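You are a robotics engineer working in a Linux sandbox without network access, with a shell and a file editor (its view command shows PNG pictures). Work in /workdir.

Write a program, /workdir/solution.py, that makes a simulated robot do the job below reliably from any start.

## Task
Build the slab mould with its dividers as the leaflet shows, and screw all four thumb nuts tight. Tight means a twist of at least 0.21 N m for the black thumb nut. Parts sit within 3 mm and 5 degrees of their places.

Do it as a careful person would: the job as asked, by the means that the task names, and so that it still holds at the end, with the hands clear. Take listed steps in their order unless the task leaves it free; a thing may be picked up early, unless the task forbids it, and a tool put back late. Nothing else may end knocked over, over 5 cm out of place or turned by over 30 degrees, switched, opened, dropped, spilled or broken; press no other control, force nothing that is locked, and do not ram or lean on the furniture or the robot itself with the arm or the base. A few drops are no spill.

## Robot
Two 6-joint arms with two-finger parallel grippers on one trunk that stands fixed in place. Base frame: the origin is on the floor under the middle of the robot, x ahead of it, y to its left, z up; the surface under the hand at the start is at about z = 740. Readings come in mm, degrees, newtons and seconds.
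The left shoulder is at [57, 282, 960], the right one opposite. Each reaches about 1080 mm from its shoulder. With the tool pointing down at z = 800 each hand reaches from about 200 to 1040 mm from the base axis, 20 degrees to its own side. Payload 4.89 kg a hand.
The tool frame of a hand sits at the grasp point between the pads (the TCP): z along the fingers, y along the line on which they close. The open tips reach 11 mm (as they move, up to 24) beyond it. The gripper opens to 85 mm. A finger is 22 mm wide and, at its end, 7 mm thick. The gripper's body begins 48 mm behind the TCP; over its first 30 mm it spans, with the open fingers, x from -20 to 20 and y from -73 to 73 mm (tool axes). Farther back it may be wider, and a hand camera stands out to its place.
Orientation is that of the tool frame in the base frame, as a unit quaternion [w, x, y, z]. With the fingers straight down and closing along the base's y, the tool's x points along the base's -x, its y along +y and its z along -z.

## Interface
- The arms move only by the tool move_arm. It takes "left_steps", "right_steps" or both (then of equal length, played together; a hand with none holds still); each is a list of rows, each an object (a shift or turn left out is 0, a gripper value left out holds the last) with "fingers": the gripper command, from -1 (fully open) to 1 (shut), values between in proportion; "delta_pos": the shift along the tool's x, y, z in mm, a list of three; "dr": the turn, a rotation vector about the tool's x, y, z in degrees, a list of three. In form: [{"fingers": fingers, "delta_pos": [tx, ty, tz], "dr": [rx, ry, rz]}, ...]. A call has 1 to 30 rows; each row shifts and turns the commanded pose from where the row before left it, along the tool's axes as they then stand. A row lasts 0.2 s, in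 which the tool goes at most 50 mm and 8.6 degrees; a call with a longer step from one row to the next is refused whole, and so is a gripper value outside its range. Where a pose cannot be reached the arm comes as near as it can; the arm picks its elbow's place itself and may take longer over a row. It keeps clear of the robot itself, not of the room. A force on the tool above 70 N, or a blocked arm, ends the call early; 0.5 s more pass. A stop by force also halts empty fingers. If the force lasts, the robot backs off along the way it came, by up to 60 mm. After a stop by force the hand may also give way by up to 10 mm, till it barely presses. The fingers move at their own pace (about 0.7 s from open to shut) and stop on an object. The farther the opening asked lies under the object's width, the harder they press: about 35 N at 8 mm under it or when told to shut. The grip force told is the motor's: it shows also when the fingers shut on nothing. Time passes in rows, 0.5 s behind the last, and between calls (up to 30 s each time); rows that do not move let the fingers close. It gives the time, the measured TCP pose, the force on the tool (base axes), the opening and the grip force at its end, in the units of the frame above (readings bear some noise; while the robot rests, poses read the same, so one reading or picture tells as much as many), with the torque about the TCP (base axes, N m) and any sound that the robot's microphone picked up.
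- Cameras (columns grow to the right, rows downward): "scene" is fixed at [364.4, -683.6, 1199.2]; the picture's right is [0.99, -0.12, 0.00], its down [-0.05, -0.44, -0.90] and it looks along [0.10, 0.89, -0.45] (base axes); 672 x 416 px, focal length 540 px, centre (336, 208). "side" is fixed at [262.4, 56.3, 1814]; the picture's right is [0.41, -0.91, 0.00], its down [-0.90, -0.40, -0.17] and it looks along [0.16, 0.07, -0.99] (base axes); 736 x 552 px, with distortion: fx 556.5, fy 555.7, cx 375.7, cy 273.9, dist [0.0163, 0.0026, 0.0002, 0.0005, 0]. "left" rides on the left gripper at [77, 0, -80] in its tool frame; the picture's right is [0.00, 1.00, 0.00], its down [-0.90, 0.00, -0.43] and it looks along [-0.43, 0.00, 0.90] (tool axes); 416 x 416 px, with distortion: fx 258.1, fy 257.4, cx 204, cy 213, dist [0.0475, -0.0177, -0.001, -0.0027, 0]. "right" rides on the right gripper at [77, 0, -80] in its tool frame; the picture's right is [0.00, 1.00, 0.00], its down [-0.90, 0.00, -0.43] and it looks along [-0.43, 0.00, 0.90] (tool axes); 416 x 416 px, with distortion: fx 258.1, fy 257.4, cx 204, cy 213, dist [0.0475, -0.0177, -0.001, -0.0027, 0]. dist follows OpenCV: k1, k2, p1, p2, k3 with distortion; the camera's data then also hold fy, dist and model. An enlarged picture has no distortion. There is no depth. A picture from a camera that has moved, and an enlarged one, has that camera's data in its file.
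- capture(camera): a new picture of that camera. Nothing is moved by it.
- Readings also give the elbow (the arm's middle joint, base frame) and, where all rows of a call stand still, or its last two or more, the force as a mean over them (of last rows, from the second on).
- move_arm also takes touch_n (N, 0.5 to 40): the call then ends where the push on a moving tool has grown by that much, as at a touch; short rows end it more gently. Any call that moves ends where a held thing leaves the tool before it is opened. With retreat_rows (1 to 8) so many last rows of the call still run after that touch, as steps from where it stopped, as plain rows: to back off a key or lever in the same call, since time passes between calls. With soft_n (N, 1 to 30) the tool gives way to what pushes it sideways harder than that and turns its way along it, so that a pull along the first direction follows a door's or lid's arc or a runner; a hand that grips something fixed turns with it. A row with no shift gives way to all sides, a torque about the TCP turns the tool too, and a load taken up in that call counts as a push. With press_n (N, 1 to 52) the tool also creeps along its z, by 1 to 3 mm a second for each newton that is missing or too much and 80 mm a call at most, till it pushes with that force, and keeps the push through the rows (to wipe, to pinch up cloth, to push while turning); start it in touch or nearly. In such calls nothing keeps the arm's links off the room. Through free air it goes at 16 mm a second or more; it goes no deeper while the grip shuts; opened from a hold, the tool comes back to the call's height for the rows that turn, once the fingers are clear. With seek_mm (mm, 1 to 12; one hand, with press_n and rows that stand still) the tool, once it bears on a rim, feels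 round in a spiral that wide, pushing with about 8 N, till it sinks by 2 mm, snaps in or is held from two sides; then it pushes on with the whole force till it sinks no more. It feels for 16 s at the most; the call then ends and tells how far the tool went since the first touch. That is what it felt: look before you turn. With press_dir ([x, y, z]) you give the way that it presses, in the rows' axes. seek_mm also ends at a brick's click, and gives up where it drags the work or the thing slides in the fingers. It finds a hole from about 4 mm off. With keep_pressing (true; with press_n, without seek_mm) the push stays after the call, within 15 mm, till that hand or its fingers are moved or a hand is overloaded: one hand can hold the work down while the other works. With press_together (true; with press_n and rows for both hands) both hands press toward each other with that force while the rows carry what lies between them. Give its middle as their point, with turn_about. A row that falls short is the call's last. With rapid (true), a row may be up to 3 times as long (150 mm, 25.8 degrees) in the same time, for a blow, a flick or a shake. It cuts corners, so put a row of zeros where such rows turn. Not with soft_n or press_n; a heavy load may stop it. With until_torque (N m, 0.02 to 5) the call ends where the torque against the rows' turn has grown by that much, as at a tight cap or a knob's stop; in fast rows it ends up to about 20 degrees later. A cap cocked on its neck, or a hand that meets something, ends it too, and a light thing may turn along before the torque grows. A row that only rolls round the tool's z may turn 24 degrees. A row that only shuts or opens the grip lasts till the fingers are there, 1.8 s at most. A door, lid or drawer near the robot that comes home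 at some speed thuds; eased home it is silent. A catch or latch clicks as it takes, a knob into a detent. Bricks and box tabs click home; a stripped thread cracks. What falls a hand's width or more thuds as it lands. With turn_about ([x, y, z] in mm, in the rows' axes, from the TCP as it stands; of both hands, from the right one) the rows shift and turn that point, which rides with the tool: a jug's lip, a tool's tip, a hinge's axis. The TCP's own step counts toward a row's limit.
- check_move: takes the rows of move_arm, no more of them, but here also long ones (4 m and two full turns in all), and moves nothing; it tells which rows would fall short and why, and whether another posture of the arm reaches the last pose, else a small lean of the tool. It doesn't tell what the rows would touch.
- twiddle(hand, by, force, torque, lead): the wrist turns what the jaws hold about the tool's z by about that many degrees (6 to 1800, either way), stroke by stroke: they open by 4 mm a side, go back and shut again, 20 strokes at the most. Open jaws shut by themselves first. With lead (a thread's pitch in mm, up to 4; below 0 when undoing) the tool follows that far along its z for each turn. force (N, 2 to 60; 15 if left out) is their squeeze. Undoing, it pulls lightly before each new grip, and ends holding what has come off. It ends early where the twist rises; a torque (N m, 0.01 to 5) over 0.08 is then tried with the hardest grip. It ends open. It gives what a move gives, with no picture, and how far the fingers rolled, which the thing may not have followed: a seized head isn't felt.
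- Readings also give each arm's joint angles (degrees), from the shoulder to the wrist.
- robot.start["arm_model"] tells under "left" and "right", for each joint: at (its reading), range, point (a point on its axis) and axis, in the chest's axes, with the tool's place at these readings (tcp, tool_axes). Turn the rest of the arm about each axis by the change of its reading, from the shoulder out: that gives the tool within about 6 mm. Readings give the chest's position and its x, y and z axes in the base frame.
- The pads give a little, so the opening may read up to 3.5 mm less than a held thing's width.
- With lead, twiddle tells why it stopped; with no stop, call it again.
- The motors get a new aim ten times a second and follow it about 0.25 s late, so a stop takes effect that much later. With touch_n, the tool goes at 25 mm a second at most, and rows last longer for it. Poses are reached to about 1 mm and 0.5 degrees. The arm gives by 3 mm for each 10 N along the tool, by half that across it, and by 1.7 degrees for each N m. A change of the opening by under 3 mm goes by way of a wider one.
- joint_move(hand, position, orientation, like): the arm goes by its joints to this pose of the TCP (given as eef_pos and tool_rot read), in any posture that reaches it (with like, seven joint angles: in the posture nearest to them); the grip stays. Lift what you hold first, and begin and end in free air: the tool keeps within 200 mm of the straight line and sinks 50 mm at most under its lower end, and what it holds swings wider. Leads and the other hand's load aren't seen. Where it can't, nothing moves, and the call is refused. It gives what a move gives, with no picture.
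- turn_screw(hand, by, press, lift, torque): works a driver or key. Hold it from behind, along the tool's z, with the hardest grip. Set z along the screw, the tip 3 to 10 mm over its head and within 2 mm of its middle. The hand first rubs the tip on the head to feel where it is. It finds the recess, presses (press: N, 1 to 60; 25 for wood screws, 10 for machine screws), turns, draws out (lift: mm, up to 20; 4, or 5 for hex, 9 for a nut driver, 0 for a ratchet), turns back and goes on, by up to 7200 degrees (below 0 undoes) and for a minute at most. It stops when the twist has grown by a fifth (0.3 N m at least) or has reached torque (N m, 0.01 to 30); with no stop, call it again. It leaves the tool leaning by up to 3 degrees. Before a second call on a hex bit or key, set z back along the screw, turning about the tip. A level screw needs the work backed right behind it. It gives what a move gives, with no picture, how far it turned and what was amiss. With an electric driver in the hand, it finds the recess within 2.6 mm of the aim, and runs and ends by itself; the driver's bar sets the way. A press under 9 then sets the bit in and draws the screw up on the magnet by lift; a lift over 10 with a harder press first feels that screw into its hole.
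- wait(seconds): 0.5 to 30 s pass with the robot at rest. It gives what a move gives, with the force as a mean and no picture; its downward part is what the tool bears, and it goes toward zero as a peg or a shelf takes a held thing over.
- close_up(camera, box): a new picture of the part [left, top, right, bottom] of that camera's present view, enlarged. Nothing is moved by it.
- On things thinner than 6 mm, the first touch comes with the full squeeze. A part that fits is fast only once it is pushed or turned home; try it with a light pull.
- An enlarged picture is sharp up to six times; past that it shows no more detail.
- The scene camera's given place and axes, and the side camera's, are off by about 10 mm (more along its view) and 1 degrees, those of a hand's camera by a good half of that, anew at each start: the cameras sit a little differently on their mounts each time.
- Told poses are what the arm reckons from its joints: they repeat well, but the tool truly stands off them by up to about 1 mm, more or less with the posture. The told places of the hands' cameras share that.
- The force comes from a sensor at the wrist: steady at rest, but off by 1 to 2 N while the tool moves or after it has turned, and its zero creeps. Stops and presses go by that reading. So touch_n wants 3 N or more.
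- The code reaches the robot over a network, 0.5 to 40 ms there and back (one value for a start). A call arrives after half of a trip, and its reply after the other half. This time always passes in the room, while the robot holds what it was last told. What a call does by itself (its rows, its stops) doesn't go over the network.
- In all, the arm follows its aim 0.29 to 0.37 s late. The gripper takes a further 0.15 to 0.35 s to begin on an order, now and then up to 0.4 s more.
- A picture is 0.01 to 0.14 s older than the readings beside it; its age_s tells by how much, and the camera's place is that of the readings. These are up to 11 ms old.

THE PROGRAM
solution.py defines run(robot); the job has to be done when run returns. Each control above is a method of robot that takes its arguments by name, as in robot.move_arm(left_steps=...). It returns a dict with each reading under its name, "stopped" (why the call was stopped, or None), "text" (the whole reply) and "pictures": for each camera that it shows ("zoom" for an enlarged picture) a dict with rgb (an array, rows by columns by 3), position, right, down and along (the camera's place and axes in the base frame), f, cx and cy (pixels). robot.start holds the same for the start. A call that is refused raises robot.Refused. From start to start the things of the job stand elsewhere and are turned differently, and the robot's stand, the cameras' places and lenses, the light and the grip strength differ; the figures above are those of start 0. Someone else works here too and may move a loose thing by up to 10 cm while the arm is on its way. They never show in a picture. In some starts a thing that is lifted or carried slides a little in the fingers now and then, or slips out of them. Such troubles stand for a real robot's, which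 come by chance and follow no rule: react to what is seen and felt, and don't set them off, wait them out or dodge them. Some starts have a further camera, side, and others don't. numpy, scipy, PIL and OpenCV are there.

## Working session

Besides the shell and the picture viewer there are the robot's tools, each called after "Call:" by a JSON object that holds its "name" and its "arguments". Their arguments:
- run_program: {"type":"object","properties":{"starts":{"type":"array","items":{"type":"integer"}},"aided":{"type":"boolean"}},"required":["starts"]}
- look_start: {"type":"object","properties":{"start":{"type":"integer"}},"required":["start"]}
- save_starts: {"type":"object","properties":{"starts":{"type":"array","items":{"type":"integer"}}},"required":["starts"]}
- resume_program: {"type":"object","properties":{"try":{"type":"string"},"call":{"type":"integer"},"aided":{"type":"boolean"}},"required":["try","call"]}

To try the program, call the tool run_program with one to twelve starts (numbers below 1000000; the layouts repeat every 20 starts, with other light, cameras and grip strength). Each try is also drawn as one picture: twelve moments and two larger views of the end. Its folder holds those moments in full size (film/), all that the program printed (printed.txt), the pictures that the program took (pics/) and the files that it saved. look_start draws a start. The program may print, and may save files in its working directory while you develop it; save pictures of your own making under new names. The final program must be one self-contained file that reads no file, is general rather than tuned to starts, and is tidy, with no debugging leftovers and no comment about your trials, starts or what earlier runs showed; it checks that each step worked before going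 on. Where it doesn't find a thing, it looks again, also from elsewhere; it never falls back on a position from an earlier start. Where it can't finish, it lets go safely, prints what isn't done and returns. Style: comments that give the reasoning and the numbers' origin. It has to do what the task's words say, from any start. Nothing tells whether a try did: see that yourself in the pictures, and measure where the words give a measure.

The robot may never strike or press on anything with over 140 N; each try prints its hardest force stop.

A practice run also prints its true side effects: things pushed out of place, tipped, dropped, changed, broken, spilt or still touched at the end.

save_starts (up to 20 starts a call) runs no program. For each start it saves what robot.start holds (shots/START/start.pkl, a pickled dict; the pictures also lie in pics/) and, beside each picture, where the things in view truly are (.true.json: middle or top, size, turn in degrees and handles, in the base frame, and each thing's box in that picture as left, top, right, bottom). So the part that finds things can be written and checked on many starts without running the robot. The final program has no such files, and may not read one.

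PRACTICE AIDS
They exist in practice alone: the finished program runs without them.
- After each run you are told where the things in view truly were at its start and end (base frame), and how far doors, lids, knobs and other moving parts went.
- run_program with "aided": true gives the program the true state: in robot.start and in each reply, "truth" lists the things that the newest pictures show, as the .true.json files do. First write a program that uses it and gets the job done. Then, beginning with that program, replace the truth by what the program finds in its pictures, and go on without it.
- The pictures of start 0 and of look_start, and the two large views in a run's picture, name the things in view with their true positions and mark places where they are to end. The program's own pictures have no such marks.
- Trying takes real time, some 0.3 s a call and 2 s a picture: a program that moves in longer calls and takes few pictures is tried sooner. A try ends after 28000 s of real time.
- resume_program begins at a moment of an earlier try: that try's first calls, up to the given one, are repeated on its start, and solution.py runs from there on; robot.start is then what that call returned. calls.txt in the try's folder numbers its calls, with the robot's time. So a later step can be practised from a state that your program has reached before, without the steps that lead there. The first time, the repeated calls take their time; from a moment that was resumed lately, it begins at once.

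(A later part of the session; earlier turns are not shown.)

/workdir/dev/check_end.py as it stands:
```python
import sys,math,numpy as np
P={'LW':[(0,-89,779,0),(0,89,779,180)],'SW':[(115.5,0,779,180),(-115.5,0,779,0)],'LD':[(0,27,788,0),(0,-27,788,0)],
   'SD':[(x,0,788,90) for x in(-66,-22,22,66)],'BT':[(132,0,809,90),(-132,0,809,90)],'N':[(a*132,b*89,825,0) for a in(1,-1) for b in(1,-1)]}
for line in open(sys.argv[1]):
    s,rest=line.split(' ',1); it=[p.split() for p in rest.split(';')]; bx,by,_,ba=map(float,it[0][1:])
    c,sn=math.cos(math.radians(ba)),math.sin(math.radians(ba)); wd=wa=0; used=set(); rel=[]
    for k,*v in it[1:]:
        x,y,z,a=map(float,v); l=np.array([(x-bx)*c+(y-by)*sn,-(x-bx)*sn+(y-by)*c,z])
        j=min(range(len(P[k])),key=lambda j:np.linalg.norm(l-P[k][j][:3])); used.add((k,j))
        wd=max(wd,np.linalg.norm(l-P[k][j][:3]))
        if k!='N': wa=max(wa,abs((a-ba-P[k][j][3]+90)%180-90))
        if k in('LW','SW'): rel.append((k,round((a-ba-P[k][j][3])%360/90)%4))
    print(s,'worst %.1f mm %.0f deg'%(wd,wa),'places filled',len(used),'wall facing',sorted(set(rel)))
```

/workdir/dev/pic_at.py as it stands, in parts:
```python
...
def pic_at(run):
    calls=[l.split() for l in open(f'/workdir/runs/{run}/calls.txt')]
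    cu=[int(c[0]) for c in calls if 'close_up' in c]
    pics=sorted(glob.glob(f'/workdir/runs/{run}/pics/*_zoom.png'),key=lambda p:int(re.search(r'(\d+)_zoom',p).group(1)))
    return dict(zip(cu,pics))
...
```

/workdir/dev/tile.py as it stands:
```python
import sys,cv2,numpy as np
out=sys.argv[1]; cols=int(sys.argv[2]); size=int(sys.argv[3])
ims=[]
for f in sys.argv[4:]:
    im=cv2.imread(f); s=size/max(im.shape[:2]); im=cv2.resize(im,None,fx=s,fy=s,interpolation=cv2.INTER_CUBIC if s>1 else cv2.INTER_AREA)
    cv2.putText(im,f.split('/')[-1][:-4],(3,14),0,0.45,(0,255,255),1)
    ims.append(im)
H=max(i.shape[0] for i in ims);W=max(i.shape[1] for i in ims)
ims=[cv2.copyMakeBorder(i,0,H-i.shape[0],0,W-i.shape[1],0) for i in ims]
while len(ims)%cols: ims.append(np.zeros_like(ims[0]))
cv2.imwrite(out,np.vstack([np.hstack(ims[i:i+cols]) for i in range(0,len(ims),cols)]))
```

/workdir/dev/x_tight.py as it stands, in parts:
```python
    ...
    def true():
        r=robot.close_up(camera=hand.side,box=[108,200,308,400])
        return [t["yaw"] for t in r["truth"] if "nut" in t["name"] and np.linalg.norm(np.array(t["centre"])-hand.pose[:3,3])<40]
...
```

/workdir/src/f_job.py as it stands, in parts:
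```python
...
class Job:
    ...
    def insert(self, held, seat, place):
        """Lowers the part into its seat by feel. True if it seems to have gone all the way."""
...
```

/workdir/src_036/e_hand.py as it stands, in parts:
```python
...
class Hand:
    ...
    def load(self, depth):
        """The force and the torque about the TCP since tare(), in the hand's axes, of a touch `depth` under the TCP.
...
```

View /workdir/view/ends.png

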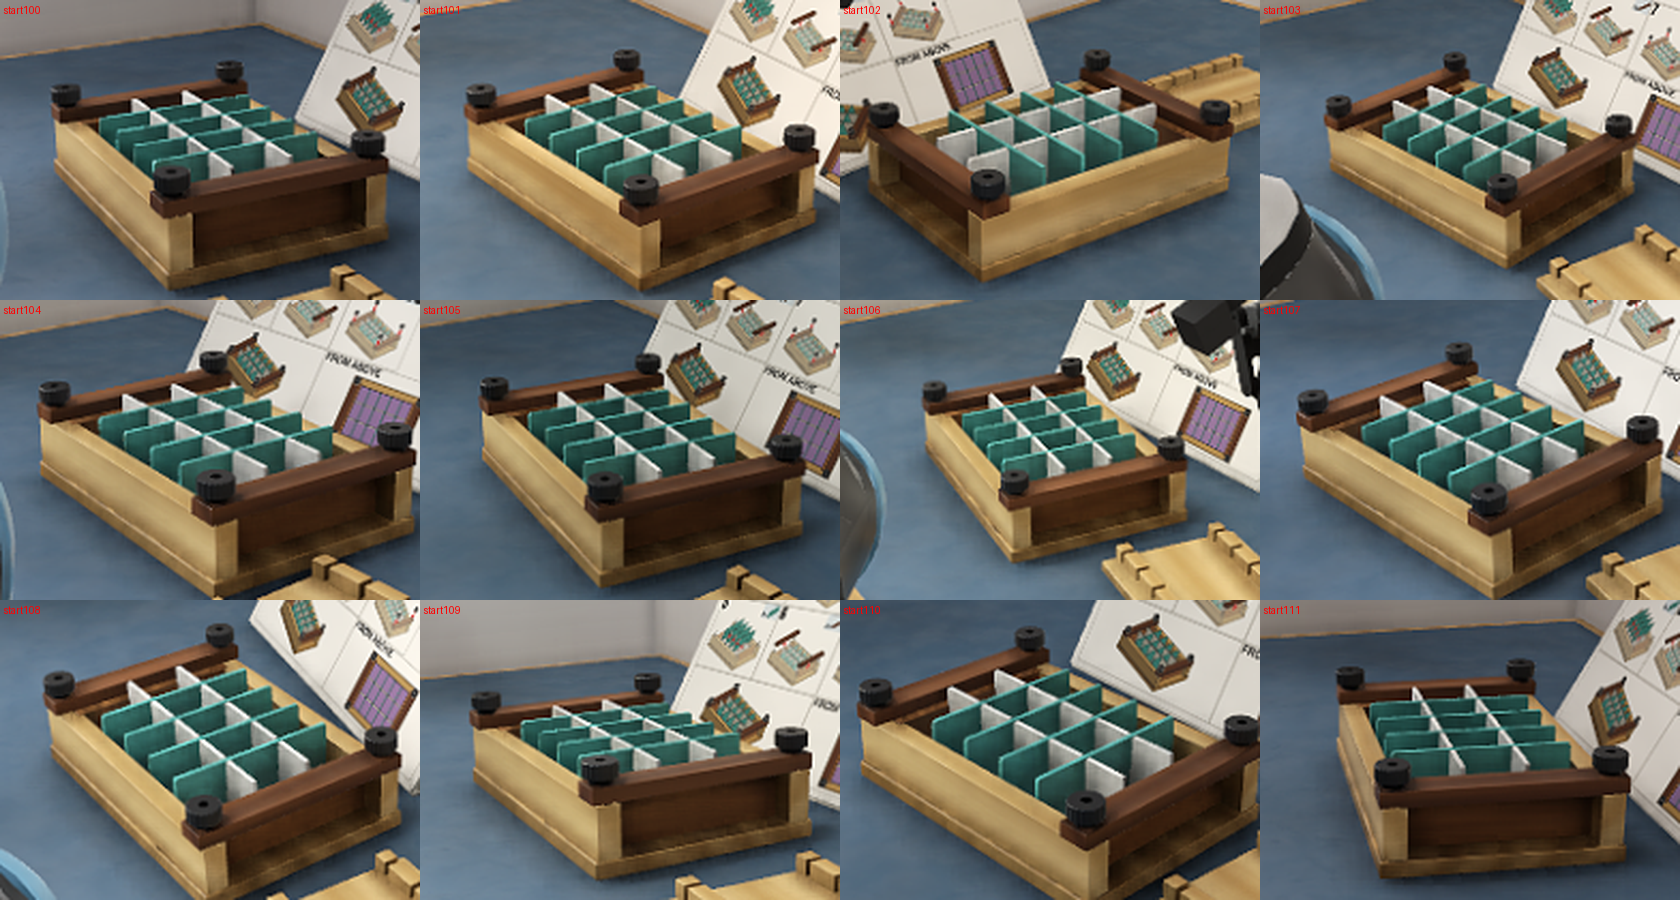

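```bash
cd /workdir; python3 - <<'EOF'
import pickle,glob,json
f=sorted(glob.glob('shots/0/pics/*.true.json')+glob.glob('start0/pics/*.true.json')+glob.glob('shots/0/*.true.json'))[0]
d=json.load(open(f)); d=d if isinstance(d,list) else d.get('things',d)
for t in d:
    if any(w in t['name'] for w in('batten','short mould','long mould')): print({k:v for k,v in t.items() if k in('name','size','yaw','turn','size_mm','centre')})
EOF
sed -i "s/'BT':\[(132,0,809,90),(-132,0,809,90)\]/'BT':[(132,0,809,0),(-132,0,809,0)]/" dev/check_end.py; python3 dev/check_end.py dev/ends/036.txt; cat dev/pic_at.py; ls runs/036_start103/pics | tail -80 | tr '\n' ' '; awk '$1>1085' runs/036_start103/calls.txt | tr '\n' ';'
```

```text
{'name': 'long mould wall', 'centre': [553.0, 572.0, 762.0], 'size': [292.0, 20.0, 45.0], 'yaw': 15.0}
{'name': 'short mould wall', 'centre': [438.0, 408.0, 762.0], 'size': [15.0, 167.0, 45.0], 'yaw': -94.0}
{'name': 'dark batten', 'centre': [355.0, 190.0, 747.0], 'size': [28.0, 204.0, 14.0], 'yaw': 1.0}
{'name': 'long mould wall', 'centre': [437.0, 464.0, 762.0], 'size': [292.0, 20.0, 45.0], 'yaw': 0.0}
{'name': 'short mould wall', 'centre': [477.0, 352.0, 762.0], 'size': [15.0, 167.0, 45.0], 'yaw': 96.0}
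{'name': 'dark batten', 'centre': [295.0, 257.0, 747.0], 'size': [28.0, 204.0, 14.0], 'yaw': 179.0}
100 worst 1.7 mm 0 deg places filled 15 wall facing [('LW', 0), ('SW', 0)]
101 worst 1.3 mm 1 deg places filled 15 wall facing [('LW', 0), ('SW', 0)]
102 worst 1.3 mm 0 deg places filled 15 wall facing [('LW', 0), ('SW', 0)]
103 worst 2.1 mm 1 deg places filled 15 wall facing [('LW', 0), ('SW', 0)]
104 worst 1.3 mm 0 deg places filled 15 wall facing [('LW', 0), ('SW', 0)]
105 worst 1.3 mm 0 deg places filled 15 wall facing [('LW', 0), ('SW', 0)]
106 worst 1.5 mm 1 deg places filled 15 wall facing [('LW', 0), ('SW', 0)]
107 worst 1.1 mm 0 deg places filled 15 wall facing [('LW', 0), ('SW', 0)]
108 worst 1.4 mm 0 deg places filled 15 wall facing [('LW', 0), ('SW', 0)]
109 worst 1.2 mm 0 deg places filled 15 wall facing [('LW', 0), ('SW', 0)]
110 worst 1.6 mm 1 deg places filled 15 wall facing [('LW', 0), ('SW', 0)]
111 worst 2.0 mm 1 deg places filled 15 wall facing [('LW', 0), ('SW', 0)]
import glob,re,sys
def pic_at(run):
    calls=[l.split() for l in open(f'/workdir/runs/{run}/calls.txt')]
    cu=[int(c[0]) for c in calls if 'close_up' in c]
    pics=sorted(glob.glob(f'/workdir/runs/{run}/pics/*_zoom.png'),key=lambda p:int(re.search(r'(\d+)_zoom',p).group(1)))
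    return dict(zip(cu,pics))
if __name__=='__main__':
    m=pic_at(sys.argv[1]); a,b=int(sys.argv[2]),int(sys.argv[3])
    print(' '.join(p for c,p in m.items() if a<=c<=b))
757_zoom.json 757_zoom.png 758_zoom.json 758_zoom.png 759_zoom.json 759_zoom.png 762_zoom.json 762_zoom.png 764_zoom.json 764_zoom.png 768_zoom.json 768_zoom.png 772_zoom.json 772_zoom.png 817_zoom.json 817_zoom.png 818_zoom.json 818_zoom.png 819_zoom.json 819_zoom.png 824_zoom.json 824_zoom.png 826_zoom.json 826_zoom.png 833_zoom.json 833_zoom.png 837_zoom.json 837_zoom.png 883_zoom.json 883_zoom.png 884_zoom.json 884_zoom.png 885_zoom.json 885_zoom.png 897_zoom.json 897_zoom.png 900_zoom.json 900_zoom.png 901_zoom.json 901_zoom.png 902_zoom.json 902_zoom.png 907_zoom.json 907_zoom.png 909_zoom.json 909_zoom.png 916_zoom.json 916_zoom.png 924_zoom.json 924_zoom.png 930_zoom.json 930_zoom.png 932_zoom.json 932_zoom.png 934_zoom.json 934_zoom.png 936_zoom.json 936_zoom.png 940_zoom.json 940_zoom.png 942_zoom.json 942_zoom.png 944_zoom.json 944_zoom.png 946_zoom.json 946_zoom.png 954_zoom.json 954_zoom.png 955_zoom.json 955_zoom.png 956_zoom.json 956_zoom.png 961_zoom.json 961_zoom.png 963_zoom.json 963_zoom.png 969_zoom.json 969_zoom.png 974_zoom.json 974_zoom.png 1086 2189.3 s move_arm;1087 2191.6 s move_arm;1088 2192.8 s move_arm;1089 2254.5 s twiddle;1090 2259.6 s move_arm;1091 2273.2 s twiddle;1092 2275.5 s move_arm;1093 2289.3 s twiddle;1094 2291.5 s move_arm;1095 2303.9 s twiddle;1096 2306.0 s move_arm;1097 2307.8 s move_arm;1098 2313.3 s move_arm;1099 2314.6 s move_arm;1100 2314.6 s check_move;1101 2317.5 s move_arm;1102 2317.5 s close_up;1103 2317.7 s close_up;1104 2317.9 s check_move;1105 2319.2 s move_arm;1106 2323.1 s move_arm;1107 2326.6 s move_arm;1108 2327.8 s move_arm;1109 2327.8 s close_up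;1110 2329.3 s move_arm;1111 2333.2 s move_arm;1112 2336.7 s move_arm;1113 2341.2 s move_arm;1114 2342.4 s move_arm;1115 2342.4 s close_up;1116 2343.8 s move_arm;1117 2345.2 s move_arm;1118 2346.7 s move_arm;1119 2348.6 s move_arm;1120 2349.8 s move_arm;1121 2349.9 s close_up;1122 2351.4 s move_arm;1123 2353.9 s move_arm;1124 2355.1 s move_arm;1125 2359.0 s move_arm;1126 2363.1 s move_arm;1127 2364.0 s move_arm;1128 2365.2 s move_arm;1129 2366.7 s move_arm;1130 2367.6 s move_arm;1131 2368.8 s move_arm;1132 2374.3 s move_arm;1133 2375.8 s move_arm;1134 2377.7 s move_arm;1135 2378.9 s move_arm;1136 2382.8 s move_arm;1137 2386.1 s move_arm;1138 2390.9 s move_arm;1139 2392.4 s move_arm;1140 2393.9 s move_arm;1141 2395.3 s move_arm;1142 2396.8 s move_arm;1143 2400.9 s move_arm;1144 2402.1 s move_arm;1145 2404.2 s move_arm;1146 2404.2 s check_move;1147 2407.5 s move_arm;1148 2407.5 s close_up;1149 2407.7 s close_up;1150 2408.0 s check_move;1151 2409.2 s move_arm;1152 2413.1 s move_arm;1153 2416.6 s move_arm;1154 2416.6 s close_up;1155 2418.1 s move_arm;1156 2422.0 s move_arm;1157 2425.5 s move_arm;1158 2429.9 s move_arm;1159 2431.2 s move_arm;1160 2431.2 s close_up;1161 2432.5 s move_arm;1162 2434.0 s move_arm;1163 2435.5 s move_arm;1164 2437.3 s move_arm;1165 2438.6 s move_arm;1166 2438.6 s close_up;1167 2440.2 s move_arm;1168 2442.6 s move_arm;1169 2443.9 s move_arm;1170 2447.8 s move_arm;1171 2451.8 s move_arm;1172 2452.7 s move_arm;1173 2454.0 s move_arm;1174 2455.4 s move_arm;1175 2456.3 s move_arm;1176 2457.6 s move_arm;1177 2461.7 s move_arm;1178 2467.4 s move_arm;1179 2468.6 s move_arm;1180 2474.1 s move_arm;1181 2541.2 s twiddle;1182 2547.8 s move_arm;1183 2548.9 s move_arm;1184 2550.2 s move_arm;1185 2612.5 s twiddle;1186 2617.1 s move_arm;1187 2630.0 s twiddle;1188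 2631.9 s move_arm;1189 2644.5 s twiddle;1190 2646.3 s move_arm;1191 2658.6 s twiddle;1192 2660.7 s move_arm;1193 2662.5 s move_arm;1194 2667.4 s move_arm;
```

```bash
cd /workdir; python3 dev/pic_at.py 036_start103 1100 1170; python3 dev/tile.py view/t.png 5 330 $(python3 dev/pic_at.py 036_start103 1100 1170); python3 - <<'EOF'
import sys,json; sys.path.insert(0,'/workdir/dev')
from pic_at import pic_at
for c,p in pic_at('036_start103').items():
    if 1100<=c<=1170:
        d=json.load(open(p[:-3]+'json')); print(c,{k:d[k] for k in d if k in('position','f','cx','cy','right')})
EOF
```

```text
/workdir/runs/036_start103/pics/1172_zoom.png /workdir/runs/036_start103/pics/1173_zoom.png /workdir/runs/036_start103/pics/1179_zoom.png /workdir/runs/036_start103/pics/1185_zoom.png /workdir/runs/036_start103/pics/1191_zoom.png /workdir/runs/036_start103/pics/1219_zoom.png /workdir/runs/036_start103/pics/1220_zoom.png /workdir/runs/036_start103/pics/1225_zoom.png /workdir/runs/036_start103/pics/1231_zoom.png /workdir/runs/036_start103/pics/1237_zoom.png
1102 {'position': [340.8, -341.0, 965.9], 'right': [0.0057, 1.0, 0.0], 'f': 263.3, 'cx': 202.8, 'cy': 212.3}
1103 {'position': [340.8, -341.0, 966.0], 'right': [0.0057, 1.0, 0.0], 'f': 1546.3, 'cx': 219.0, 'cy': 966.0}
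1109 {'position': [466.2, -55.2, 965.2], 'right': [-0.9964, 0.0849, -0.0021], 'f': 1089.3, 'cx': 205.5, 'cy': 648.5}
1115 {'position': [259.6, -341.6, 872.5], 'right': [0.0018, 1.0, 0.0017], 'f': 1342.9, 'cx': 202.5, 'cy': 26.0}
1121 {'position': [258.9, -342.3, 849.9], 'right': [0.0019, 1.0, 0.0019], 'f': 1144.7, 'cx': 198.8, 'cy': -79.5}
1148 {'position': [338.8, -341.2, 965.3], 'right': [0.0026, 1.0, 0.0009], 'f': 263.3, 'cx': 202.8, 'cy': 212.3}
1149 {'position': [338.7, -341.2, 965.3], 'right': [0.0026, 1.0, 0.0009], 'f': 1544.6, 'cx': 213.0, 'cy': 971.1}
1154 {'position': [467.0, -56.5, 965.5], 'right': [-0.996, 0.0887, 0.0027], 'f': 1089.3, 'cx': 205.5, 'cy': 648.5}
1160 {'position': [259.5, -342.0, 873.6], 'right': [-0.0006, 1.0, 0.0018], 'f': 1342.9, 'cx': 207.7, 'cy': 31.0}
1166 {'position': [259.5, -341.9, 850.1], 'right': [-0.0019, 1.0, 0.0001], 'f': 1144.7, 'cx': 198.8, 'cy': -74.9}
```

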